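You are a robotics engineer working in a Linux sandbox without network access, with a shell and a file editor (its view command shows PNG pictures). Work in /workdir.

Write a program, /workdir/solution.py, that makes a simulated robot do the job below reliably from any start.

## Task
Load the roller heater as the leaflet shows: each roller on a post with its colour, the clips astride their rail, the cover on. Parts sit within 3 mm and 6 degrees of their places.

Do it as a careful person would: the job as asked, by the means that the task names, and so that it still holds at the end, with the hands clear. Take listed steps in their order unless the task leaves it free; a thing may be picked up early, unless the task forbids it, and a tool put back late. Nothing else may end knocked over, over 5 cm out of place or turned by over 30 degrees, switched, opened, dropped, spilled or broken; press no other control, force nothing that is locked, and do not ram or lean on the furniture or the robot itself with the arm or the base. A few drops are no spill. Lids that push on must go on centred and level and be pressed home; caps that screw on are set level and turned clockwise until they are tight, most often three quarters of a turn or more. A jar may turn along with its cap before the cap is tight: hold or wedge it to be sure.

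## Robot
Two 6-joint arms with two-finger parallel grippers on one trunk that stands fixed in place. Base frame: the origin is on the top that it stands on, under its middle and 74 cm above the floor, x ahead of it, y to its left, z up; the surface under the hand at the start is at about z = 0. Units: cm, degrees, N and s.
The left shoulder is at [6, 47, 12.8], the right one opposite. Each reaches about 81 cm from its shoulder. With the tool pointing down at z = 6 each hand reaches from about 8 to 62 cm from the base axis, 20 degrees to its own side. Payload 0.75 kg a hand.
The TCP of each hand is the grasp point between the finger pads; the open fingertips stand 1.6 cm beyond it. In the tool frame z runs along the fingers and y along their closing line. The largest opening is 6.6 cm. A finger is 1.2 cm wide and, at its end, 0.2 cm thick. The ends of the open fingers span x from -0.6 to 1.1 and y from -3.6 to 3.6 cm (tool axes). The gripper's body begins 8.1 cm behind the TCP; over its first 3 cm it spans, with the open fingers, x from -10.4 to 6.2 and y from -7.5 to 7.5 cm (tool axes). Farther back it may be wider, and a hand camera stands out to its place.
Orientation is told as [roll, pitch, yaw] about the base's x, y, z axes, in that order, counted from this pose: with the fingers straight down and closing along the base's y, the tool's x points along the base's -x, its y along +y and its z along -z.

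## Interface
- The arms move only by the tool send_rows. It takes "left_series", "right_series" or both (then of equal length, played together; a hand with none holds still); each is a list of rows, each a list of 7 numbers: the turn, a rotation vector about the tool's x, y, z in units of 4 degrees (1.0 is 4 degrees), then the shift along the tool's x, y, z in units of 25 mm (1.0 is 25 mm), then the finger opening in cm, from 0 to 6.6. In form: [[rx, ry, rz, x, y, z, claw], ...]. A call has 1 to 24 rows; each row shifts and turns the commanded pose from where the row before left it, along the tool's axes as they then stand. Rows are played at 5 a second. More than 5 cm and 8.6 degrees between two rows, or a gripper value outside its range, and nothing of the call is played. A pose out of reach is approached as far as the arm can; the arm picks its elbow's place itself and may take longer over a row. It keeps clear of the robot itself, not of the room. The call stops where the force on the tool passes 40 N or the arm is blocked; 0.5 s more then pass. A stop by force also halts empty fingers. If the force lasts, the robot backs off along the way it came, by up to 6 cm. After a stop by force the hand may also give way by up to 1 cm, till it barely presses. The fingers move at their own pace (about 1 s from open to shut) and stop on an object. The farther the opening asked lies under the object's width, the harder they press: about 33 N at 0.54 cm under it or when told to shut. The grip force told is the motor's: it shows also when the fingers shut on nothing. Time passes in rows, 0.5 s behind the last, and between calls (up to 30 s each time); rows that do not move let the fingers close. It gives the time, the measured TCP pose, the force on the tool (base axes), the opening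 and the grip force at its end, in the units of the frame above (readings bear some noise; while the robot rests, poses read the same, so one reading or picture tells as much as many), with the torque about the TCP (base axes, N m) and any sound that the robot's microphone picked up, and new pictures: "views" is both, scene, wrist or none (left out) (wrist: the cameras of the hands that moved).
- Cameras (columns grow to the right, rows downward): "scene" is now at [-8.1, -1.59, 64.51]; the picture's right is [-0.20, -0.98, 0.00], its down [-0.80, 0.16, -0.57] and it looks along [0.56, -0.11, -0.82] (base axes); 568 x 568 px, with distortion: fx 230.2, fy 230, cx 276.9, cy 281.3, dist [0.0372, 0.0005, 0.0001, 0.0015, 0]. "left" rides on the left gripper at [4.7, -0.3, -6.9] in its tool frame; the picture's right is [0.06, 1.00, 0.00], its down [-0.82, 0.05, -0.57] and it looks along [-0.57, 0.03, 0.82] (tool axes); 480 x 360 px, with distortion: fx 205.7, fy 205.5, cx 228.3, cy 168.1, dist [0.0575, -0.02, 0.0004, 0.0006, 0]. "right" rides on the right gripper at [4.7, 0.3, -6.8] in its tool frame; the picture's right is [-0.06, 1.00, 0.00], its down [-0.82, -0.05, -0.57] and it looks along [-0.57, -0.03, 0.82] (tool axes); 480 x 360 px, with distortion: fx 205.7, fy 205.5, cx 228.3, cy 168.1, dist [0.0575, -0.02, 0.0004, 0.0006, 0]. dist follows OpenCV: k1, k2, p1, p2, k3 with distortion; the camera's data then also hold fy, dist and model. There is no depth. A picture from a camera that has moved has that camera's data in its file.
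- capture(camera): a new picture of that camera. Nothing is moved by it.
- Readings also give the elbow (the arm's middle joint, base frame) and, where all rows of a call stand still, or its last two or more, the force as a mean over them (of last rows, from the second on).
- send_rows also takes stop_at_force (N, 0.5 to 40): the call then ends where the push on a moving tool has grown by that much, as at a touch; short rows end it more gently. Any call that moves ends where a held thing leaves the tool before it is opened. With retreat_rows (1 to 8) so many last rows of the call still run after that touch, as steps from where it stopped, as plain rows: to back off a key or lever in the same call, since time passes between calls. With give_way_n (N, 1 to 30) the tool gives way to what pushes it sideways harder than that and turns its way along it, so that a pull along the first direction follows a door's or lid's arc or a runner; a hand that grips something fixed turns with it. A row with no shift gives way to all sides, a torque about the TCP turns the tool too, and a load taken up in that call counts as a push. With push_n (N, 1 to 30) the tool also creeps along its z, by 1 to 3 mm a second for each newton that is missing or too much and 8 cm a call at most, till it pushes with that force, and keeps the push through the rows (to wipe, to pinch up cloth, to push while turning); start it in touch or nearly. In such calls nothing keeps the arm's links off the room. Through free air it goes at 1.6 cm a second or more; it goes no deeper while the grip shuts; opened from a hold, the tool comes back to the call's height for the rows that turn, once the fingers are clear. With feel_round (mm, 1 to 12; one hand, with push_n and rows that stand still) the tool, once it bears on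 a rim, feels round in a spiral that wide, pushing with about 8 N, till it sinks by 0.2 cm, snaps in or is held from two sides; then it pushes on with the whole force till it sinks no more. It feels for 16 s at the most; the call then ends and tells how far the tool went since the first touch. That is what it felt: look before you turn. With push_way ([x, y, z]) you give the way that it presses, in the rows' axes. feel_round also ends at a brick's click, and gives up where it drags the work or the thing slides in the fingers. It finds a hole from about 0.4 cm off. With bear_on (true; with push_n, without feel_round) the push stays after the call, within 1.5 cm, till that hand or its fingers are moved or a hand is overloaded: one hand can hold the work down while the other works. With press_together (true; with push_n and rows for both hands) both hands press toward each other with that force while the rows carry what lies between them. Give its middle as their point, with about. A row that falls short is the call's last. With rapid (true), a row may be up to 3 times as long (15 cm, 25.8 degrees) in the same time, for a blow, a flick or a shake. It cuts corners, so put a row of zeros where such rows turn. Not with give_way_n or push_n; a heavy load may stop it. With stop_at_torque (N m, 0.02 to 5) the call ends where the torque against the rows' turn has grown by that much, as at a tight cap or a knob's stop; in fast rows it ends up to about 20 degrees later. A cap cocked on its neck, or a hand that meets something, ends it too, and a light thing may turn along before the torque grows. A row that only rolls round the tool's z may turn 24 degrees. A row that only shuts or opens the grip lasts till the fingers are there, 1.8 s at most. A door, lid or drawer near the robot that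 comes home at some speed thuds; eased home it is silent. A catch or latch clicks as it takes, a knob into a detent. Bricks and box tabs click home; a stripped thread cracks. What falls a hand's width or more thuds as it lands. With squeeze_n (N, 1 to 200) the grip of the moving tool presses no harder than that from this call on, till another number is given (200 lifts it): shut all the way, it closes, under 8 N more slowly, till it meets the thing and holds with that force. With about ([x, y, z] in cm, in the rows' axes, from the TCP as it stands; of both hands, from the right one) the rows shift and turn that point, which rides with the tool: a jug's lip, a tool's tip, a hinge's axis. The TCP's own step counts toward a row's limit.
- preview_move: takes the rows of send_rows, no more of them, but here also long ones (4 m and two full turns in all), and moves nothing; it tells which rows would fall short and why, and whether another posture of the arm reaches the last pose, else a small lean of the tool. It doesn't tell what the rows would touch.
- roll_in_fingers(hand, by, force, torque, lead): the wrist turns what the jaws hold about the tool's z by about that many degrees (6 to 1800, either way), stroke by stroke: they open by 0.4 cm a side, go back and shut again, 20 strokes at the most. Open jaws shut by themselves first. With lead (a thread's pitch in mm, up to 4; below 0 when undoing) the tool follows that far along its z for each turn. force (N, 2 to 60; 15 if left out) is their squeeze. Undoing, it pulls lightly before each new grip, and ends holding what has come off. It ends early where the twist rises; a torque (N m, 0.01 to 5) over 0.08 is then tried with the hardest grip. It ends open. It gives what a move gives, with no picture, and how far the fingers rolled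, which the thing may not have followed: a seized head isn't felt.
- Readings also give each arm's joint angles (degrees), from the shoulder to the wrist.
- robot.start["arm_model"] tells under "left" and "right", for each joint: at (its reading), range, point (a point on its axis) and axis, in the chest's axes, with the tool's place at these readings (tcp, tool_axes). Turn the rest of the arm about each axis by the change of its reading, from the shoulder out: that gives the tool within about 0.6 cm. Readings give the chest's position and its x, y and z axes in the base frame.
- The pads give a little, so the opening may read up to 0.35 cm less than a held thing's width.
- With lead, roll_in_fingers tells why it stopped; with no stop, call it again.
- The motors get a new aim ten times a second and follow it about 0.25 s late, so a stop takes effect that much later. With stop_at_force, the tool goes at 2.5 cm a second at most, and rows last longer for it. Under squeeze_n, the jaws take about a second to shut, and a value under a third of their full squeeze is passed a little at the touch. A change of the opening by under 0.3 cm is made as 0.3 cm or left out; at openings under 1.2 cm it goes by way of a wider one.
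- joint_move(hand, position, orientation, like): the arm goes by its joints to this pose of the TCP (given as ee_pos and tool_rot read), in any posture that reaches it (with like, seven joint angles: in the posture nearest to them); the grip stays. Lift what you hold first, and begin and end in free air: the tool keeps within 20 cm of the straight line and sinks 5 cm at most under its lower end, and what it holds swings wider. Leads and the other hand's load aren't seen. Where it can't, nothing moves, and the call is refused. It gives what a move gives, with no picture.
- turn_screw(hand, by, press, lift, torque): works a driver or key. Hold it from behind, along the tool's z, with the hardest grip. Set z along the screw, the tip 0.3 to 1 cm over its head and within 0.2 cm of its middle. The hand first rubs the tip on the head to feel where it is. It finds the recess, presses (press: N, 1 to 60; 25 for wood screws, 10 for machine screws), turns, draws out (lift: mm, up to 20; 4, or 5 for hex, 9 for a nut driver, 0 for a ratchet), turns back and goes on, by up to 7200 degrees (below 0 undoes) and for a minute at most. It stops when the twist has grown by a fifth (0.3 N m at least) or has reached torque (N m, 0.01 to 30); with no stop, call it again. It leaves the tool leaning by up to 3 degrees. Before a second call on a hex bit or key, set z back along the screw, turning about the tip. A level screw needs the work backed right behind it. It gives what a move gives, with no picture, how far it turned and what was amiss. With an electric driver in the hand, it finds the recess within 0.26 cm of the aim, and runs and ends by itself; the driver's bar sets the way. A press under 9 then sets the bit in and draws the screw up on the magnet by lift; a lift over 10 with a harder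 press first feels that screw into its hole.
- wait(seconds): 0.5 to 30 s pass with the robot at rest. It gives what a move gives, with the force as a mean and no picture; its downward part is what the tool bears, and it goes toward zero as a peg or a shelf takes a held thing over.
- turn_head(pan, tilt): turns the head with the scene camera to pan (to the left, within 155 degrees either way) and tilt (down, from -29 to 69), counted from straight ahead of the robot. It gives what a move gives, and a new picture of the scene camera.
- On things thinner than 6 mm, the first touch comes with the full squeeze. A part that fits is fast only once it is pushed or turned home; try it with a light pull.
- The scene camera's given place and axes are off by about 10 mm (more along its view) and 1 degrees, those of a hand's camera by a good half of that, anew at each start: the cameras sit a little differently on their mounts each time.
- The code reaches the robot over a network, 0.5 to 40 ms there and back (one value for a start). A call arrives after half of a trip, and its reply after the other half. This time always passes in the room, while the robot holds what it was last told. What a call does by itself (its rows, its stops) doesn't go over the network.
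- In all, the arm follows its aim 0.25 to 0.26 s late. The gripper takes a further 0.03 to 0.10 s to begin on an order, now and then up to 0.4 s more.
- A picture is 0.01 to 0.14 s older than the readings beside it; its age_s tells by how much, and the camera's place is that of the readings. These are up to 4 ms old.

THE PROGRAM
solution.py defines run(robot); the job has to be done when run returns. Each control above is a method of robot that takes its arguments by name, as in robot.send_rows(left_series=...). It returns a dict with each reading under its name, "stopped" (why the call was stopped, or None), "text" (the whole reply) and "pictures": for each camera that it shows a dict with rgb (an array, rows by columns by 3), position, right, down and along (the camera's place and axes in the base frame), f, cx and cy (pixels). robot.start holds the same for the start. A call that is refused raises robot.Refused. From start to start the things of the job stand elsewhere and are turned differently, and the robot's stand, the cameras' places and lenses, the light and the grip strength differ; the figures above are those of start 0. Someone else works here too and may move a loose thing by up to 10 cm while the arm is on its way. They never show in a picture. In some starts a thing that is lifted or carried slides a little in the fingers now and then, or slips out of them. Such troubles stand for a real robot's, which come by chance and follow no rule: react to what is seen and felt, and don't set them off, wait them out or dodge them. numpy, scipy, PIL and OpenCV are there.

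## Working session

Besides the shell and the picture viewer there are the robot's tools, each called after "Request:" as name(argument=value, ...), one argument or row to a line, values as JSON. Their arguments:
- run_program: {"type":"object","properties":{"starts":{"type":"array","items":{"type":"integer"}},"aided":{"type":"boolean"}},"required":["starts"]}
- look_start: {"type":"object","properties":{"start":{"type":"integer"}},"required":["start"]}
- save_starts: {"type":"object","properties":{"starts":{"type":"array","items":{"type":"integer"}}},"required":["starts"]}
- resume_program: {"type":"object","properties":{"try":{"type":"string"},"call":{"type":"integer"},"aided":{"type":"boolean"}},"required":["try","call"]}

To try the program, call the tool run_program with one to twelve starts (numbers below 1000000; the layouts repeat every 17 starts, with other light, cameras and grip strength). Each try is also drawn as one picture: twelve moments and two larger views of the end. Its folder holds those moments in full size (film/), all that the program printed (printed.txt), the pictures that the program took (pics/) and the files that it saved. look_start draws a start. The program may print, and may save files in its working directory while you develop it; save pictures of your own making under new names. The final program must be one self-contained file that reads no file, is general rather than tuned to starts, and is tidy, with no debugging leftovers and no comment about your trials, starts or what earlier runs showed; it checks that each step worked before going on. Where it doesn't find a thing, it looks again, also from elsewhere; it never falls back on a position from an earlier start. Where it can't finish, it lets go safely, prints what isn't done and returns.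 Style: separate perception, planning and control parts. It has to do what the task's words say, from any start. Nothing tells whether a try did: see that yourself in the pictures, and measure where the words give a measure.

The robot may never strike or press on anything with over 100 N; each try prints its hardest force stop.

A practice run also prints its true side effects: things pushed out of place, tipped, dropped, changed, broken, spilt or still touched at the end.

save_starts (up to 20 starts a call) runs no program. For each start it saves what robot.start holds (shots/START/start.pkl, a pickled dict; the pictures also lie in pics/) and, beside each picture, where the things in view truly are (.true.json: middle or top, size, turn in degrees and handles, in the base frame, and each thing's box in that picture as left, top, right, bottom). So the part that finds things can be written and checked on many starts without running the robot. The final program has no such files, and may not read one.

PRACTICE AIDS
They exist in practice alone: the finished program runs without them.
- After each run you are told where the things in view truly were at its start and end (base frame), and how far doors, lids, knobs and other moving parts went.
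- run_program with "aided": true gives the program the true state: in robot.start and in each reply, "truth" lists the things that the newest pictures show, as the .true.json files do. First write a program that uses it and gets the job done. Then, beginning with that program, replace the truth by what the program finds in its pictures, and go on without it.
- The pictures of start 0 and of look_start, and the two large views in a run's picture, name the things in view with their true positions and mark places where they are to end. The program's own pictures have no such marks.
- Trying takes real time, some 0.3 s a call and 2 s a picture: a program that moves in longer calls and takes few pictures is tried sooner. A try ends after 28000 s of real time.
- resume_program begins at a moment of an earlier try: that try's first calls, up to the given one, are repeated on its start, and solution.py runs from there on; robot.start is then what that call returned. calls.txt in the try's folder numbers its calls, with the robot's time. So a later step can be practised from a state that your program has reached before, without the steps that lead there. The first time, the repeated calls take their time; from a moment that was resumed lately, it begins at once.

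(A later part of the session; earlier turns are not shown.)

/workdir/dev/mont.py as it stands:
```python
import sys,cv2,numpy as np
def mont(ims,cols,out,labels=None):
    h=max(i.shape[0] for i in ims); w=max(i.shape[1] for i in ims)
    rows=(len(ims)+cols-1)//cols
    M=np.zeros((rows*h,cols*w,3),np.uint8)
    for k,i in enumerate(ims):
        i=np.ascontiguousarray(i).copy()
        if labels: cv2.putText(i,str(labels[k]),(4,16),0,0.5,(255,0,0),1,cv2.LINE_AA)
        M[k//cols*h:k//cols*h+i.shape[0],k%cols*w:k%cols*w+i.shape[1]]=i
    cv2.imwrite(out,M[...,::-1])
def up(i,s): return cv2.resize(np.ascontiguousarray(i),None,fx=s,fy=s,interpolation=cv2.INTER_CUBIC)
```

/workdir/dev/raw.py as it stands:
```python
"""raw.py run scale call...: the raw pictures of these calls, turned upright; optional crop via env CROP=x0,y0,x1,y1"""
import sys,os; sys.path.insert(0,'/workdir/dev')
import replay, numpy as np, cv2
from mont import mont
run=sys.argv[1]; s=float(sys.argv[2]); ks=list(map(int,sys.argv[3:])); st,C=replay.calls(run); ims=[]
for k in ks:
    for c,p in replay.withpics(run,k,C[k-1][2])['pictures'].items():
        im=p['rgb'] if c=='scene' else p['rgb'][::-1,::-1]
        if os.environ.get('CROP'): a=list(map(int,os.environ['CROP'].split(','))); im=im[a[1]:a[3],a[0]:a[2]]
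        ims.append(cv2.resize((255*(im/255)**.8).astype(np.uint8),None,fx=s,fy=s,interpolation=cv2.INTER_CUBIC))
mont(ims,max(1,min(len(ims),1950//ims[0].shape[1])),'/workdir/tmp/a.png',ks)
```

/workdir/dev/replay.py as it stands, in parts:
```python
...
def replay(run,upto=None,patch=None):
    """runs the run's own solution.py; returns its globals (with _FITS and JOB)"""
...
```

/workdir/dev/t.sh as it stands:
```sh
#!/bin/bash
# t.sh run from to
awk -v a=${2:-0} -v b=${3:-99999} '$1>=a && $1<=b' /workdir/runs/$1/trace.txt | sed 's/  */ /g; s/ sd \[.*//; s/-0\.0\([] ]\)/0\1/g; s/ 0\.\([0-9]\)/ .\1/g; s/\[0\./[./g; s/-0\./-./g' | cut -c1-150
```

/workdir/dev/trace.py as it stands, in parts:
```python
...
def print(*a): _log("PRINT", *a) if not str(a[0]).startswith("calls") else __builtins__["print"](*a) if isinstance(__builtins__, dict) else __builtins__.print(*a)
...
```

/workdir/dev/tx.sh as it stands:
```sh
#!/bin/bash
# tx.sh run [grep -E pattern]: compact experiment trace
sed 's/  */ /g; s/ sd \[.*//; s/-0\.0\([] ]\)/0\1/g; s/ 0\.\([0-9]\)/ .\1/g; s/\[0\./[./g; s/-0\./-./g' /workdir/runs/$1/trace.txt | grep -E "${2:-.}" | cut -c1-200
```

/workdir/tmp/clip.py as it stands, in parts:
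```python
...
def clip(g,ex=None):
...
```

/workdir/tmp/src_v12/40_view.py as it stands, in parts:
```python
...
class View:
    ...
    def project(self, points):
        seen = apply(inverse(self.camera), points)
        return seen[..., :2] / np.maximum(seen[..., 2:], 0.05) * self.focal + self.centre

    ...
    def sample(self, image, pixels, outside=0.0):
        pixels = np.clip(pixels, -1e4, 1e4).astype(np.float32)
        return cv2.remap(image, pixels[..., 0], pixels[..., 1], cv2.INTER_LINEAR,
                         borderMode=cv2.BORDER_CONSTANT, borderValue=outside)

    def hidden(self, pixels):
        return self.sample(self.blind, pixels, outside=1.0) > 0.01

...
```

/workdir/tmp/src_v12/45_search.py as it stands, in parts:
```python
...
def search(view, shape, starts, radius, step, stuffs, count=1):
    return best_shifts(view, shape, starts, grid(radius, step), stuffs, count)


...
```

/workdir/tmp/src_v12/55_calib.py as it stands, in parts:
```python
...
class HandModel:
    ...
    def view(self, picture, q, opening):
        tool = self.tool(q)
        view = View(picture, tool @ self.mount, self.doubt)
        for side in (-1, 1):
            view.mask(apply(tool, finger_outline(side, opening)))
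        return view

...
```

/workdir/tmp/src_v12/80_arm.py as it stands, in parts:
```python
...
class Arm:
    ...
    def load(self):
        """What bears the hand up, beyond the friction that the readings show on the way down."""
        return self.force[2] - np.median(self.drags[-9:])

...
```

```bash
cd /workdir && dev/t.sh 044_start121 579 606 | cut -c1-128; echo; dev/t.sh 044_start124 1206 1234 | cut -c1-128
```

```text
 579 held clip 47/65 s0.97 at [13.70 -10.66 13.81] yaw 26.1 tilt 1.6 d [1.3 .3 0][-.01 .04 .18]
 579 fit heater 142/151 s0.00 at [23.56 -7.69 -.01] yaw -154.0 tilt .1 d [0 -.1 -.4][.15 -.00 -.01]
 579 AIM foot in seat [.24 .12 8.80] sidestep [.00 -.05 .00]
 580 go r [13.65 -10.62 11.34] miss [-.5 .2 -.3] [-.11 -.25 -.28] b0.0 L[-.05 -.39 -.32] F [3 12 2] w 1.63
 581 go r [13.55 -10.78 9.99] miss [-.2 .1 .2] [-.01 -.08 -.04] b0.0 L[.10 .01 .35] F [1 2 6] w 1.63
 582 go r [13.47 -10.86 9.21] miss [.0 -.1 .2] [.07 -.00 .07] b0.1 L[.04 .11 .17] F [-0 0 3] w 1.63
 583 go r [13.54 -10.92 8.57] miss [-.1 0 -.4] [-.00 .06 -.06] b0.0 L[-.07 .08 -.52] F [-2 -4 2] w 1.63
 584 held clip 59/72 s0.89 at [13.57 -10.93 8.60] yaw 26.0 tilt 1.8 d [-1.2 .1 -.5][.01 -.02 .05]
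 584 fit heater 78/87 s0.00 at [23.60 -7.69 .01] yaw -154.0 tilt .1 d [.0 -.1 0][-.04 .02 .01]
 584 AIM foot in seat [-.05 -.05 3.58] sidestep [.00 -.05 .00]
 585 go r [13.58 -10.90 8.10] miss [.2 -.1 .0] [.01 .04 .15] b0.2 L[-.04 .02 -.04] F [-2 -6 2] w 1.63
 586 go r [13.59 -10.80 7.78] miss [-.2 .1 .0] [-.01 -.06 -.03] b0.0 L[.05 .03 .09] F [-1 -3 2] w 1.63
 587 go r [13.59 -10.84 7.36] miss [.1 .0 0] [-.01 -.02 .07] b0.1 L[.03 -.00 .01] F [-3 -8 -2] w 1.63
 588 go r [13.61 -10.78 7.12] miss [-.3 .1 -.1] [-.03 -.08 -.11] b0.0 L[.02 -.00 -.04] F [-1 -3 3] w 1.59
 589 go r [13.61 -10.78 7.09] miss [0 .0 -.1] [-.02 -.08 .03] b0.1 L[.01 -.11 -.05] F [-2 -4 1] w 1.59
 590 go r [13.61 -10.86 6.98] miss [-.2 .1 -.1] [-.02 -.00 -.14] b0.0 L[-.03 .06 -.12] F [0 -2 7] w 1.59
 591 go r [13.61 -10.86 6.98] miss [-.4 .1 -.1] [-.02 -.00 -.25] b0.0 P1.9 L[-.03 .06 -.12] F [-0 -3 9] w 1.59
 592 go r [13.59 -10.86 6.95] miss [-.3 -.1 0] [-.01 .00 -.22] b0.0 P5.2 L[-.11 -.00 -.19] F [-2 -7 8] w 1.59
 593 go r [13.60 -10.92 6.67] miss [.1 0 -.1] [-.01 .06 .03] b0.0 P8.2 L[-.04 .06 -.15] F [-1 -4 8] w 1.59
 594 go r [13.60 -10.90 6.37] miss [.2 .1 0] [-.01 .04 .05] b0.0 P7.8 L[.04 -.07 .05] F [-2 -10 7] w 1.59
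 594 pressed to 26 N, left .05 miss [-.01 .04] push 7 max 8
 595 go r [13.62 -10.91 6.25] miss [0 .2 -.1] [-.03 .05 -.13] b0.0 P7.1 L[.04 -.01 .07] F [1 -1 14] w 1.59
 596 go r [13.58 -10.84 6.04] miss [-.2 0 -.1] [.01 -.02 -.04] b0.0 P8.9 L[-.01 .07 -.13] F [0 2 15] w 1.59
 597 go r [13.59 -10.89 5.76] miss [.0 -.1 0] [-.00 .03 .03] b0.0 P9.4 L[-.08 .06 -.15] F [-2 -10 8] w 1.59
 598 go r [13.60 -10.89 5.76] miss [-.3 0 0] [-.01 .03 -.25] b0.0 P9.0 L[-.10 .05 -.16] F [-2 -13 11] w 1.59
 599 go r [13.61 -10.88 5.76] miss [-.1 .0 .1] [-.02 .02 -.25] b0.0 P12.5 L[-.03 -.12 .08] F [-3 -13 16] w 1.59
 600 go r [13.64 -10.89 5.75] miss [-.1 .3 -.1] [-.05 .03 -.24] b0.0 P15.9 L[.06 -.07 .09] F [0 -4 22] w 1.59
 601 go r [13.64 -10.99 5.68] miss [-.1 0 .2] [-.05 .13 -.18] b0.0 P19.2 L[-.16 .14 -.01] F [2 4 28] w 1.59
 602 go r [13.66 -11.04 5.65] miss [-.1 .0 .2] [-.07 .18 -.22] b0.0 P21.6 L[-.17 .19 .01] F [1 -9 25] w 1.59
 603 go r [13.66 -11.06 5.64] miss [.0 .1 .1] [-.08 .20 -.24] b0.0 P24.7 L[-.15 .15 -.03] F [-1 -14 27] w 1.59
 603 pressed to 26 N, left .41 miss [-.08 .20] push 28 max 28
 603 pressed to 26 N, left 1.33 miss [-.08 .20] push 28 max 28
 604 go r [13.53 -10.74 9.64] miss [0 .0 -.1] [.01 -.00 .01] b0.0 F [-4 -12 -4] w 1.59
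 605 fingers 2.29 -> 2.29
 606 go r [13.50 -10.71 14.71] miss [-.1 .2 -.5] [.08 -.14 -.21] b0.1 F [-2 -0 -8] w 2.29
 606 CHECK_SEATED

1206 go l [18.67 2.19 8.47] miss [.1 .0 0] [-.04 .07 .02] b0.1 L[.00 -.09 -.01] F [-1 3 1] w 1.6
1207 go l [18.53 2.23 8.19] miss [.1 -.2 -.1] [.10 .03 -.06] b0.1 L[-.02 .01 -.08] F [1 -3 4] w 1.6
1208 go l [18.71 2.32 8.12] miss [-.1 .2 .3] [-.08 -.06 .07] b0.1 L[.02 .04 .22] F [-1 -0 4] w 1.6
1209 go l [18.68 2.33 8.07] miss [-.3 .1 -.2] [-.04 -.08 .05] b0.1 L[-.03 -.01 -.32] F [-0 2 3] w 1.6
1210 go l [18.63 2.23 8.05] miss [.1 .1 .4] [.00 .03 .01] b0.1 L[-.02 .07 .36] F [0 -1 5] w 1.6
1211 go l [18.61 2.24 7.73] miss [.1 .1 .2] [.02 .02 -.03] b0.1 L[-.06 .09 .19] F [-2 5 1] w 1.6
1212 go l [18.59 2.29 7.32] miss [0 0 .1] [.04 -.03 .06] b0.1 L[-.02 .11 .14] F [-4 11 -2] w 1.6
1213 go l [18.66 2.27 7.01] miss [0 -.1 -.1] [-.03 -.02 -.04] b0.1 L[.11 -.07 .07] F [-6 13 -2] w 1.6
1214 go l [18.67 2.13 6.93] miss [.4 .0 .0] [-.04 .13 -.18] b0.1 L[.06 -.14 .13] F [-2 5 2] w 1.6
1215 go l [18.58 2.23 6.82] miss [.1 -.1 0] [.06 .02 -.13] b0.1 P1.7 L[-.02 -.04 -.03] F [-1 4 5] w 1.6
1216 go l [18.58 2.23 6.82] miss [.2 0 0] [.06 .02 -.25] b0.1 P3.0 L[-.02 -.04 -.03] F [1 -5 13] w 1.6
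1217 go l [18.58 2.23 6.81] miss [.2 0 0] [.06 .02 -.24] b0.1 P5.5 L[-.02 -.03 -.03] F [1 -5 14] w 1.6
1218 go l [18.58 2.21 6.70] miss [.2 .0 .1] [.05 .05 -.14] b0.1 P7.8 L[-.07 -.06 .02] F [0 -4 14] w 1.6
1219 go l [18.59 2.21 6.58] miss [.2 .1 .1] [.04 .05 -.13] b0.1 P9.2 L[-.06 .07 .07] F [3 -8 17] w 1.6
1220 go l [18.58 2.29 6.25] miss [-.1 0 -.1] [.05 -.03 .08] b0.1 P10.5 L[-.07 .09 -.20] F [-3 5 11] w 1.6
1220 pressed to 26 N, left -.04 miss [.05 -.03] push 10 max 10
1221 go l [18.62 2.29 6.13] miss [.0 .1 -.2] [.01 -.03 -.13] b0.1 P9.7 L[-.04 .03 -.27] F [-2 6 12] w 1.6
1222 go l [18.66 2.29 5.95] miss [0 .1 -.2] [-.02 -.03 -.07] b0.1 P11.0 L[-.01 .02 -.21] F [-3 6 13] w 1.6
1223 go l [18.63 2.28 5.63] miss [-.1 -.2 .3] [.01 -.03 .06] b0.1 P11.7 L[.06 -.12 .39] F [-6 12 10] w 1.6
1224 go l [18.64 2.26 5.62] miss [.1 -.1 -.1] [-.01 -.01 -.24] b0.1 P11.0 L[.07 -.11 .00] F [3 -3 22] w 1.6
1225 go l [18.64 2.26 5.62] miss [.2 .2 -.4] [-.00 .00 -.24] b0.1 P13.4 L[-.05 .09 -.46] F [4 -7 26] w 1.6
1226 go l [18.65 2.27 5.61] miss [.2 .2 -.1] [-.01 -.01 -.24] b0.1 P15.8 L[-.02 .06 -.14] F [1 -2 25] w 1.6
1227 go l [18.64 2.27 5.59] miss [.3 -.1 .1] [-.01 -.02 -.24] b0.1 P18.2 L[.10 .09 .27] F [-4 8 19] w 1.6
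1228 go l [18.64 2.28 5.59] miss [.2 -.1 -.1] [-.00 -.02 -.25] b0.1 P20.5 L[.11 .04 .10] F [-3 7 24] w 1.6
1229 go l [18.64 2.28 5.59] miss [.2 -.1 -.2] [-.01 -.03 -.24] b0.1 P23.0 L[.07 .01 -.07] F [-3 8 24] w 1.6
1230 go l [18.68 2.28 5.57] miss [.1 .2 -.1] [-.04 -.02 -.23] b0.1 P25.4 L[-.00 -.07 -.14] F [-3 10 25] w 1.6
1230 pressed to 26 N, left .47 miss [-.04 -.02] push 28 max 28
1230 pressed to 26 N, left 1.39 miss [-.04 -.02] push 28 max 28
1231 go l [18.62 2.13 9.03] miss [-.8 -.1 .2] [.01 -.07 .66] b0.1 F [-4 11 -10] w 1.6
1232 fingers 2.3 -> 2.28
1233 go l [18.66 2.16 14.57] miss [.3 .1 0] [-.03 -.01 -.07] b0.2 F [-0 2 -7] w 2.28
1233 CHECK_SEATED
1234 fit heater 49/49 s0.00 at [29.77 -.50 -.02] yaw 141.9 tilt .1 d [.1 .0 .0][-.07 -.05 -.02]
1234 fit clip 104/120 s0.91 at [18.77 2.38 4.95] yaw 140.9 tilt 1.9 d [-.4 -1.9 -1.0][.03 .03 -.03]
1234 SEEN 13 [-.4 -1.9 -1.0][.03 .03 -.03] eye [0 -.3 1.0]
```

```bash
cd /workdir && for a in "121 558 563" "121 817 827" "124 688 698" "120 714 718" "120 854 866" "127 697 808"; do set -- $a; echo "== $1"; dev/t.sh 044_start$1 $2 $3 | grep -E 'PLAN|find clip|SETB|fallen|held clip|pressed|standing' | cut -c1-140; done; dev/tx.sh 044_start124 'STOPPED|PLAN.*cover' | cut -c1-170
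```

```text
== 121
 558 PLAN ('right', 'clip', '[25.2 -25.1 2.4]', 'grasp', 1, 'pitch 8', 'slot', 11, '[10.4 -1.5 5.0]', 'tilt 0', 'cost 2.8')
 562 find clip 112/144 s0.87 at [25.26 -25.14 .34] yaw 135.1 tilt .2 d [-.2 -.1 89.2][.01 -.14 -.16]
 562 SETBACK a clip has moved
 563 PLAN ('right', 'clip', '[25.3 -25.1 2.3]', 'grasp', 1, 'pitch 8', 'slot', 11, '[10.4 -1.5 5.0]', 'tilt 0', 'cost 2.4')
== 121
 817 PLAN ('right', 'clip', '[22.1 -46.1 2.4]', 'grasp', 21, 'pitch 5', 'slot', None, '[40.0 -16.0 .0]', 'tilt 0', 'cost 8.3')
 819 find clip 125/164 s0.90 at [22.21 -46.13 .31] yaw 2.0 tilt .1 d [.0 -.1 1.5][.14 .02 -.19]
 826 find clip 109/132 s0.92 at [22.13 -46.21 .53] yaw 90.3 tilt .1 d [.0 -.1 88.3][-.08 -.07 .21]
 826 SETBACK a clip has moved
== 124
 688 PLAN ('right', 'clip', '[26.1 -41.1 2.4]', 'grasp', 0, 'pitch 0', 'slot', 12, '[10.4 1.5 5.0]', 'tilt 0', 'cost 1.1')
 690 find clip 101/139 s0.91 at [25.92 -40.88 .11] yaw -2.2 tilt .4 d [.4 -.1 0][-.19 .26 -.39]
 697 find clip 91/116 s0.84 at [25.84 -40.84 .38] yaw 88.4 tilt .0 d [.0 0 90.6][-.08 .06 .27]
 697 SETBACK a clip has moved
== 120
 714 PLAN ('right', 'clip', '[21.9 -40.4 2.4]', 'grasp', 3, 'pitch 24', 'slot', 11, '[10.4 -1.5 5.0]', 'tilt 0', 'cost 7.3')
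 717 find clip 128/158 s0.93 at [21.89 -40.41 .57] yaw 88.9 tilt .2 d [.2 .1 89.7][-.04 -.04 .07]
 717 SETBACK a clip has moved
 718 PLAN ('right', 'clip', '[21.9 -40.4 2.5]', 'grasp', 1, 'pitch 8', 'slot', 11, '[10.4 -1.5 5.0]', 'tilt 0', 'cost 2.9')
== 120
 854 PLAN ('right', 'clip', '[21.9 -46.3 2.4]', 'grasp', 21, 'pitch 5', 'slot', None, '[44.0 -14.0 .0]', 'tilt 0', 'cost 8.2')
 858 find clip 134/163 s0.90 at [22.02 -46.22 -.00] yaw 2.1 tilt .2 d [.1 -.2 2.1][.11 .09 -.50]
 865 find clip 100/130 s0.90 at [21.88 -46.36 .49] yaw 89.7 tilt .2 d [-.2 .0 87.6][-.13 -.13 .49]
 865 SETBACK a clip has moved
== 127
 710 PLAN ('left', 'clip', 'held', 'grasp', 0, 'pitch 24', 'slot', None, '[38.0 16.0 .0]', 'tilt 0', 'cost 9.9')
 712 held clip 98/122 s0.83 at [38.20 16.12 13.39] yaw -135.4 tilt 2.9 d [-2.1 2.6 -.4][-.21 -.19 -.31]
 719 pressed to 4 N, left 1.77 miss [-.19 .51] push 6 max 6
 722 PLAN ('left', 'clip', '[38.2 15.5 3.1]', 'grasp', 3, 'pitch 24', 'slot', 11, '[10.4 -1.5 5.0]', 'tilt 0', 'cost 3.4')
 724 find clip NONE
 724 SETBACK a clip is not where it was
 733 fallen clip 4 near [38.2 15.5 1.8] None
 733 standing clip [37.3 9.6]0.04
 733 PLAN ('left', 'clip', '[37.3 9.6 2.4]', 'grasp', 3, 'pitch 24', 'slot', 11, '[10.4 -1.5 5.0]', 'tilt 0', 'cost 3.5')
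 735 find clip NONE
 735 SETBACK a clip is not where it was
 744 fallen clip 4 near [37.3 9.6 1.8] ('[38.86 9.66 1.25]', 'z', '[-.24 -.97 .01]', 'x', '[.97 -.24 -.03]')
 744 PLAN ('right', 'clip', '[31.5 -24.6 2.4]', 'grasp', 3, 'pitch 24', 'slot', 13, '[10.4 4.5 5.0]', 'tilt 0', 'cost 3.8')
 747 find clip 146/170 s0.89 at [31.74 -24.77 .39] yaw 65.4 tilt .0 d [0 .0 0][-.03 -.22 -.11]
 754 find clip 122/141 s0.90 at [31.76 -24.77 .47] yaw 65.4 tilt .1 d [-.1 0 .0][.01 -.02 .08]
 759 PLAN ('right', 'clip', 'held', 'grasp', 0, 'pitch 24', 'slot', 13, '[10.4 4.5 5.0]', 'tilt 0', 'cost 2.9')
 761 held clip 93/110 s0.76 at [40.07 1.81 14.02] yaw 7.8 tilt 1.0 d [.4 .2 .5][-.01 .01 .12]
 766 held clip 76/109 s0.76 at [39.82 1.83 8.64] yaw 7.7 tilt 2.5 d [1.3 .4 .3][-.01 .02 .02]
 789 pressed to 26 N, left .08 miss [-.01 .06] push 15 max 15
 794 pressed to 26 N, left .00 miss [-.03 .11] push 15 max 15
 799 pressed to 21 N, left .68 miss [-.06 .10] push 21 max 21
 805 PLAN ('right', 'clip', '[26.3 -43.2 2.4]', 'grasp', 2, 'pitch 16', 'slot', 12, '[10.4 1.5 5.0]', 'tilt 0', 'cost 2.3')
 807 find clip 109/154 s0.89 at [26.25 -43.34 .50] yaw 89.0 tilt .1 d [.0 .1 84.7][-.08 -.12 .00]
 807 SETBACK a clip has moved
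 808 PLAN ('right', 'clip', '[26.3 -43.3 2.4]', 'grasp', 2, 'pitch 16', 'slot', 12, '[10.4 1.5 5.0]', 'tilt 0', 'cost 1.8')
 843 STOPPED stopped (right hand): the force on the tool passed its limit at 40 N (the readings are from after the stop); the commanded pose is now the measured one
1068 STOPPED stopped (right hand): the force on the tool passed its limit at 40 N (the readings are from after the stop); the commanded pose is now the measured one
1317 PLAN ('right', 'cover', '[42.4 -31.5 9.6]', 'grasp', 2, 'pitch 16', 'slot', 14, '[.0 .0 4.3]', 'tilt 0', 'cost 2.1')
1330 STOPPED stopped in row 11 (right hand): the held thing left the tool; the commanded pose is now the measured one
1342 PLAN ('right', 'cover', '[43.2 -32.4 9.3]', 'grasp', 2, 'pitch 16', 'slot', 14, '[.0 .0 4.3]', 'tilt 0', 'cost 2.4')
1355 PLAN ('right', 'cover', 'held', 'grasp', 0, 'pitch 16', 'slot', 14, '[.0 .0 4.3]', 'tilt 0', 'cost 1.6')
```

```bash
cd /workdir && dev/t.sh 044_start127 709 723 | cut -c1-140; python3 dev/raw.py 044_start127 1.2 712 724 735
```

```text
 709 go l [40.79 -4.43 12.58] miss [.1 .1 .1] [-.08 .11 -.22] b0.6 F [1 -0 2] w 1.75
 710 go l [40.66 -4.48 13.52] miss [.2 .0 .5] [.08 .23 .00] b0.6 F [-15 22 -8] w 1.75
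 710 PLAN ('left', 'clip', 'held', 'grasp', 0, 'pitch 24', 'slot', None, '[38.0 16.0 .0]', 'tilt 0', 'cost 9.9')
 710 PUT_DOWN
 711 go l [38.26 15.73 13.76] miss [.7 .5 .1] [-.26 .27 -.26] b0.0 F [9 -10 2] w 1.75
 712 held clip 98/122 s0.83 at [38.20 16.12 13.39] yaw -135.4 tilt 2.9 d [-2.1 2.6 -.4][-.21 -.19 -.31]
 713 go l [38.09 15.99 6.94] miss [.0 .2 .2] [-.09 .01 -.31] b0.0 F [2 -2 5] w 1.75
 714 go l [37.99 16.20 3.90] miss [0 .1 -.3] [.01 -.20 -.17] b0.2 F [1 -2 4] w 1.75
 715 go l [38.03 15.99 2.27] miss [.1 .0 -.1] [-.03 .01 .09] b0.6 F [2 -2 5] w 1.75
 716 go l [37.93 16.02 1.56] miss [.2 .1 0] [.07 -.02 .01] b0.5 F [2 -2 6] w 1.75
 717 go l [38.03 15.86 1.23] miss [.2 .3 .2] [-.03 .14 -.37] b0.6 F [1 0 11] w 1.76
 718 go l [38.13 15.63 1.19] miss [.5 .7 .2] [-.13 .37 -.59] b1.0 F [-1 -1 14] w 1.75
 718 lowered .5945819670381507 miss [-.13 .37 -.59]
 719 go l [38.19 15.49 1.17] miss [.7 .9 .4] [-.19 .51 -.68] b1.0 F [-2 0 15] w 1.75
 719 pressed to 4 N, left 1.77 miss [-.19 .51] push 6 max 6
 720 go l [38.20 15.44 5.78] miss [.1 .0 .0] [-.00 .04 .02] b0.8 F [-5 6 4] w 1.75
 721 fingers 3.55 -> 3.56
 722 go l [38.62 14.98 14.99] miss [.3 .5 -.1] [-.09 .06 -.49] b0 F [0 1 -8] w 3.56
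 722 PLAN ('left', 'clip', '[38.2 15.5 3.1]', 'grasp', 3, 'pitch 24', 'slot', 11, '[10.4 -1.5 5.0]', 'tilt 0', 'cost 3.4')
 722 PICK
 723 go l [34.95 18.70 16.17] miss [.8 .5 .0] [-.16 .19 -.45] b0.0 F [8 -8 0] w 3.56
```

View /workdir/tmp/a.png

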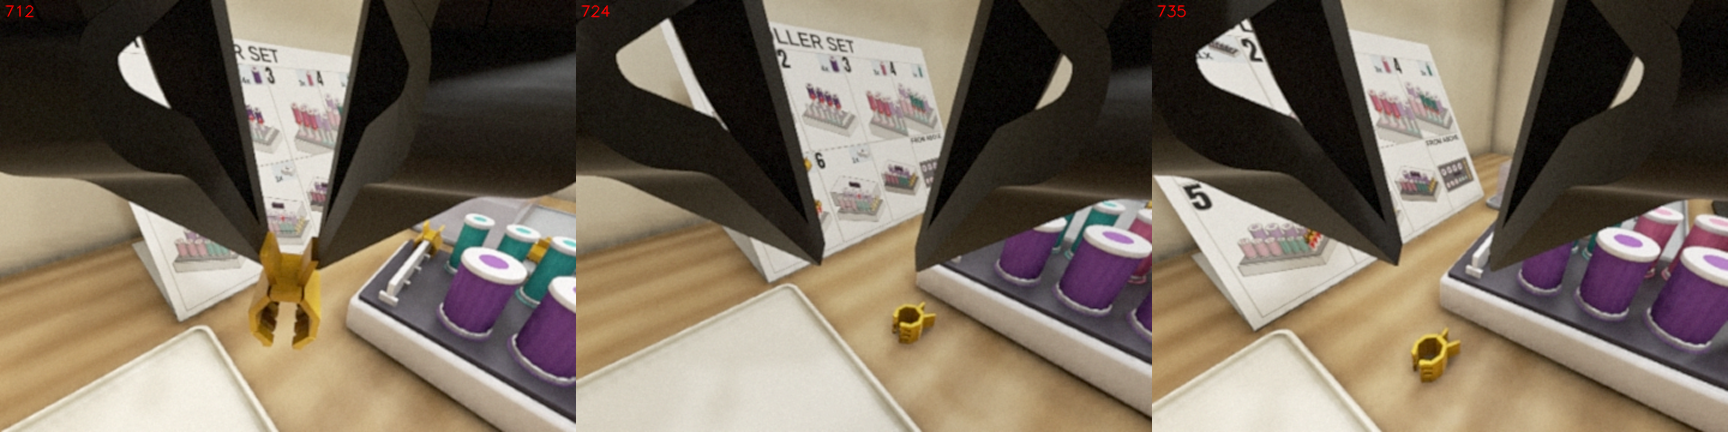

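```bash
cd /workdir && cat dev/replay.py dev/grab.py; grep -h 'pressed to 4 N' runs/03[3-9]*/trace.txt runs/04*/trace.txt | awk '{printf "%.2f ", $7-0.6}'
```

```text
"""replay a run offline: R=Replay(run); R.go() runs the current sources against the logged replies"""
import pickle,glob,numpy as np,cv2,os
class End(BaseException): pass
def calls(run):
    start,C=pickle.load(open(f'/workdir/runs/{run}/calls.pkl','rb')); return start,C
import functools
@functools.lru_cache(None)
def numbers(run):
    have=sorted({int(os.path.basename(f).split('_')[0]) for f in glob.glob(f'/workdir/runs/{run}/pics/*.png')})
    ks=[k+1 for k,(n,kw,r) in enumerate(calls(run)[1]) if not isinstance(r,str) and r['pictures']]
    return dict(zip(ks[::-1],have[::-1]))
def withpics(run,k,rep):
    k=numbers(run).get(k,0)
    if not k and not glob.glob(f'/workdir/runs/{run}/pics/000_*.png'): return rep
    rep=dict(rep); rep['pictures']={c:{**p,'rgb':np.ascontiguousarray(cv2.imread(f'/workdir/runs/{run}/pics/{k:03d}_{c}.png')[...,::-1])} for c,p in rep['pictures'].items()}; return rep
class Fake:
    class Refused(Exception): pass
    def __init__(s,run,upto=None):
        s.run=run; st,s.C=calls(run); s.start=withpics(run,0,st); s.k=0; s.upto=upto or len(s.C)
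    def __getattr__(s,name):
        def call(**kw):
            if s.k>=s.upto: raise End
            n,k,rep=s.C[s.k]; s.k+=1
            if n!=name: print('diverged at',s.k); raise End
            if isinstance(rep,str): raise s.Refused(rep)
            return withpics(s.run,s.k,rep)
        return call
def replay(run,upto=None,patch=None):
    """runs the run's own solution.py; returns its globals (with _FITS and JOB)"""
    G={'_KEEP':True}; exec(compile(open(f'/workdir/runs/{run}/solution.py').read(),'sol','exec'),G)
    G['_wrap'](G['Job'],'__init__',lambda o,s,*a: G.__setitem__('JOB',s))
    G['_VIEWS']={}
    G['_wrap'](G['Arm'],'look',lambda o,s: G['_VIEWS'].__setitem__(len(G['_CALLS']),(o,s.tool,s.width,s.hand)))
    if patch: patch(G)
    try: G['run'](Fake(run,upto))
    except End: pass
    return G
"""grab.py run upto name: pickle the arguments of every call of a finder up to that call"""
import sys,pickle; sys.path.insert(0,'/workdir/dev')
import replay
run,upto,name=sys.argv[1],int(sys.argv[2]),sys.argv[3]
def patch(G):
    shapes={}
    hs=G['heater_shape']
    def hs2(loaded=frozenset()):
        s=hs(loaded); shapes[id(s)]=(s,loaded); return s
    G['heater_shape']=hs2
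    def conv(x):
        if isinstance(x,G['View']): return ('View',{k:v for k,v in vars(x).items() if k!='maps'})
        if isinstance(x,G['Kind']): return ('Kind',G['KINDS'].index(x))
        if isinstance(x,G['Shape']):
            for i,k in enumerate(G['KINDS']):
                if k.shape is x: return ('KShape',i)
            return ('Heater',shapes[id(x)][1])
        return [conv(y) for y in x] if isinstance(x,(list,tuple)) else x
    def before(*a):
        k=len(G['_CALLS']); pickle.dump(conv(a),open(f'/workdir/tmp/args_{run}_{k}.pkl','wb')); print('saved',k,flush=True)
    G['_wrap'](G,name,before=before)
replay.replay(run,upto,patch)
0.03 -0.04 0.02 -0.01 -0.09 -0.07 -0.03 -0.08 -0.02 -0.15 -0.20 -0.07 -0.16 -0.14 0.00 0.00 -0.08 -0.09 0.02 -0.12 -0.10 0.04 -0.02 -0.08 -0.14 -0.17 0.02 0.11 0.13 0.04 -0.03 -0.16 -0.07 0.01 -0.04 -0.15 -0.10 0.23 0.11 -0.10 -0.12 -0.02 -0.16 0.06 -0.12 -0.11 0.02 -0.13 -0.04 -0.07 -0.04 0.14 -0.06 -0.01 -0.38 -0.43 -0.07 0.03 1.17 0.09 -0.14 -0.12 0.64 
```

```bash
cd /workdir && cat src/40_view.py | sed -n 1,110p
```

```text
# =============================================================================
# Perception
# =============================================================================

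# Hue range and the saturation over which a colour fades in.
HUES = {PURPLE: (258, 314, 0.15, 0.4), PINK: (318, 368, 0.1, 0.3), GREEN: (135, 205, 0.15, 0.4),
        YELLOW: (28, 64, 0.42, 0.9), MAROON: (294, 366, 0.12, 0.35)}
TINTS = {PURPLE: (0.25, -0.8, 0.55), PINK: (0.65, -0.75, 0.1), GREEN: (-0.8, 0.45, 0.35)}  # away from grey


def ramp(value, low, high):
    return np.clip((value - low) / (high - low), 0, 1)


def likeness(rgb, stuff):
    """How much each pixel of a two-dimensional array looks like that stuff."""
    if stuff == CLEAR:
        return (rgb[..., 2] - rgb[..., 1]) / 25
    if stuff not in HUES:
        return np.log(rgb.mean(-1) + 10) * (-2 if stuff == DARK else 2)
    hue, saturation, value = np.moveaxis(cv2.cvtColor(rgb, cv2.COLOR_RGB2HSV), -1, 0)
    first, last, pale, full = HUES[stuff]
    inside = (last - first) / 2 - np.abs(wrap(hue - (first + last) / 2))
    colourful = ramp(saturation * value, 4, 12) * ramp(saturation, 0.08, 0.2)
    if stuff == YELLOW:  # wood is as yellow only where it is paler
        saturation = saturation + 0.016 * (hue - 32)
    like = ramp(inside, -3, 5) * ramp(saturation, pale, full) * colourful
    return like - np.log(rgb[..., 1] / 150 + 0.1) if stuff == MAROON else like


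class View:
    """An undistorted picture, the camera's pose, and how far that pose may be off."""

    def __init__(self, picture, camera, doubt):
        height, width = picture["rgb"].shape[:2]
        self.focal = np.array([picture["f"], picture.get("fy", picture["f"])], float)
        self.centre = np.array([picture["cx"], picture["cy"]], float)
        K = np.array([[self.focal[0], 0, self.centre[0]], [0, self.focal[1], self.centre[1]], [0, 0, 1]])
        u, v = cv2.initUndistortRectifyMap(K, np.array(picture.get("dist", [0.0] * 5), float), None, K,
                                           (width, height), cv2.CV_32FC1)
        self.rgb = cv2.remap(picture["rgb"].astype(np.float32), u, v, cv2.INTER_CUBIC,
                             borderMode=cv2.BORDER_REPLICATE).clip(0, 255)
        self.blind = ((u < 1) | (v < 1) | (u > width - 2) | (v > height - 2)).astype(np.float32)
        self.camera, self.doubt, self.maps = camera, doubt, {}

    @property
    def eye(self):
        return self.camera[:3, 3]

    def project(self, points):
        seen = apply(inverse(self.camera), points)
        return seen[..., :2] / np.maximum(seen[..., 2:], 0.05) * self.focal + self.centre

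    def unproject(self, pixels, height):
        """Where the rays through these pixels meet a level plane."""
        flat = (np.asarray(pixels, float) - self.centre) / self.focal
        rays = np.concatenate([flat, np.ones_like(flat[..., :1])], -1) @ self.camera[:3, :3].T
        return self.eye + rays * (height - self.eye[2]) / np.minimum(rays[..., 2:], -1e-3)

    def sample(self, image, pixels, outside=0.0):
        pixels = np.clip(pixels, -1e4, 1e4).astype(np.float32)
        return cv2.remap(image, pixels[..., 0], pixels[..., 1], cv2.INTER_LINEAR,
                         borderMode=cv2.BORDER_CONSTANT, borderValue=outside)

    def hidden(self, pixels):
        return self.sample(self.blind, pixels, outside=1.0) > 0.01

    def map_of(self, stuff):
        if stuff not in self.maps:
            self.maps[stuff] = likeness(cv2.GaussianBlur(self.rgb, (0, 0), 0.7), stuff)
        return self.maps[stuff]

    def mask(self, outline, margin=3, convex=False):
        """Leave out what lies within this outline of points, or within their hull."""
        pixels = np.clip(self.project(outline), -3000, 3000).round().astype(np.int32)
        pixels = cv2.convexHull(pixels) if convex else pixels
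        cv2.fillPoly(self.blind, [pixels], 1.0)
        cv2.polylines(self.blind, [pixels], True, 1.0, 2 * margin)

    def without(self, stuff, things):
        """A copy that leaves out where these things, given as (shape, pose), look like that stuff."""
        alike = [other for other in HUES if HUES[other][0] < HUES[stuff][1] and HUES[stuff][0] < HUES[other][1]]
        height, width = self.blind.shape
        through = self.unproject(np.stack(np.meshgrid(np.arange(1, width, 3), np.arange(1, height, 3)), -1), 0.0)
        shows = np.zeros(through.shape[:2], np.float32)
        for shape, place in things:
            seen = shape.cast(apply(inverse(place), self.eye), apply(inverse(place), through.reshape(-1, 3)))[1]
            shows[np.isin(seen, alike).reshape(shows.shape)] = 1
        view = copy.copy(self)
        view.blind = np.maximum(self.blind, cv2.resize(cv2.dilate(shows, np.ones((3, 3))), (width, height)))
        return view

    def unveil(self, points):
        """Stretch the contrast so that these points, seen through the milky cover, span dark to white."""
        pixels = self.project(points)[None]
        colours = self.sample(self.rgb, pixels)[~self.hidden(pixels)]
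        if len(colours) > 20:
            dark, white = np.percentile(colours, (5, 92), axis=0).astype(np.float32)
            self.rgb, self.maps = (55 + 160 * (self.rgb - dark) / np.maximum(white - dark, 30)).clip(0, 255), {}


class Fit:
    """A shape matched to the edges in a view, from a guessed pose and that guess's covariance."""

    PIXEL_NOISE = 0.8

    def __init__(self, view, shape, guess, doubt, reaches=(10, 6, 4, 2.5), others=()):
        self.view, self.shape, self.pose, self.others = view, shape, guess, others
        carry = adjoint(inverse(guess) @ view.camera)
        prior = np.linalg.inv(doubt + carry @ view.doubt @ carry.T)
```

```bash
cd /workdir && cat > tmp/bare1.py <<'EOF'
import sys,pickle,re; sys.path.insert(0,'/workdir/dev')
import replay,numpy as np
for run in sys.argv[1:]:
    out=[]
    upto=[int(l.split()[0]) for l in open(f'/workdir/runs/{run}/trace.txt') if re.search(r"PLAN .*'clip'",l)][0]+12
    def patch(G):
        def after(o,view,points):
            px=view.project(points); out.append((len(G['_CALLS']),view.sample(view.rgb,px).astype(np.uint8),view.hidden(px),view.eye))
        G['_wrap'](G,'looks_like_wood',after)
    G=replay.replay(run,upto,patch)
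    pickle.dump((out,G['JOB'].table.heater),open(f'/workdir/tmp/bare_{run}.pkl','wb')); print(run,len(out),flush=True)
EOF
(timeout 560 python3 tmp/bare1.py 044_start127 044_start120 040_start112 039_start104 > tmp/b1.log 2>&1 &) ; timeout 560 python3 tmp/bare1.py 044_start124 042_start125 038_start94 040_start116; sleep 10; cat tmp/b1.log; grep -l 'pressed to 4 N, left 1.24' runs/*/trace.txt
```

```text
044_start124 59
042_start125 57
038_start94 81
040_start116 62
044_start127 57
044_start120 71
040_start112 62
039_start104 62
runs/044_start127/trace.txt
```

```bash
cd /workdir && cat > tmp/bare2.py <<'EOF'
import sys,glob; sys.path.insert(0,'dev')
from load import *
rows=[]
for f in sorted(glob.glob('tmp/bare_0*.pkl')):
    out,H=pickle.load(open(f,'rb'))
    rgb=np.array([o[1] for o in out]).astype(np.float32); hid=np.array([o[2] for o in out])
    hsv=np.array([cv2.cvtColor(r,cv2.COLOR_RGB2HSV) for r in rgb]); h,s,v=np.moveaxis(hsv,-1,0)
    wood=(h>15)&(h<50)&(s>.27)&(v>60)&~hid; seen=~hid
    pale=(s<.27)&(v>90)&~hid
    m=np.ma.median(np.ma.array(rgb,mask=np.repeat(hid[...,None],3,-1)),0).filled(0)
    g=lambda a:np.repeat((255*np.clip(a,0,1))[...,None],3,-1)
    ims=[m,g(wood.any(0)*1.),g(wood.sum(0)/np.maximum(seen.sum(0),1)),g(wood.sum(0)/np.maximum(wood.sum(0)+pale.sum(0),1)>.6)]
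    rows.append(np.vstack([np.pad(np.transpose(i,(1,0,2))[::-1,::-1],((2,2),(2,2),(0,0)),constant_values=128) for i in ims]))
    print(f[9:-4],'wood sat',np.percentile(s[wood],[5,25,50]).round(2),'pale sat',np.percentile(s[pale],[50,75,95]).round(2))
cv2.imwrite('tmp/a.png',np.hstack(rows)[...,::-1].astype(np.uint8))
EOF
python3 tmp/bare2.py
```

```text
038_start94 wood sat [0.33 0.41 0.47] pale sat [0.1  0.14 0.23]
039_start104 wood sat [0.3  0.41 0.47] pale sat [0.12 0.16 0.24]
040_start112 wood sat [0.33 0.42 0.47] pale sat [0.09 0.15 0.23]
040_start116 wood sat [0.29 0.34 0.39] pale sat [0.06 0.1  0.23]
042_start125 wood sat [0.33 0.4  0.44] pale sat [0.06 0.09 0.19]
044_start120 wood sat [0.32 0.39 0.44] pale sat [0.09 0.13 0.22]
044_start124 wood sat [0.32 0.43 0.5 ] pale sat [0.11 0.16 0.23]
044_start127 wood sat [0.3  0.4  0.46] pale sat [0.08 0.12 0.23]
```

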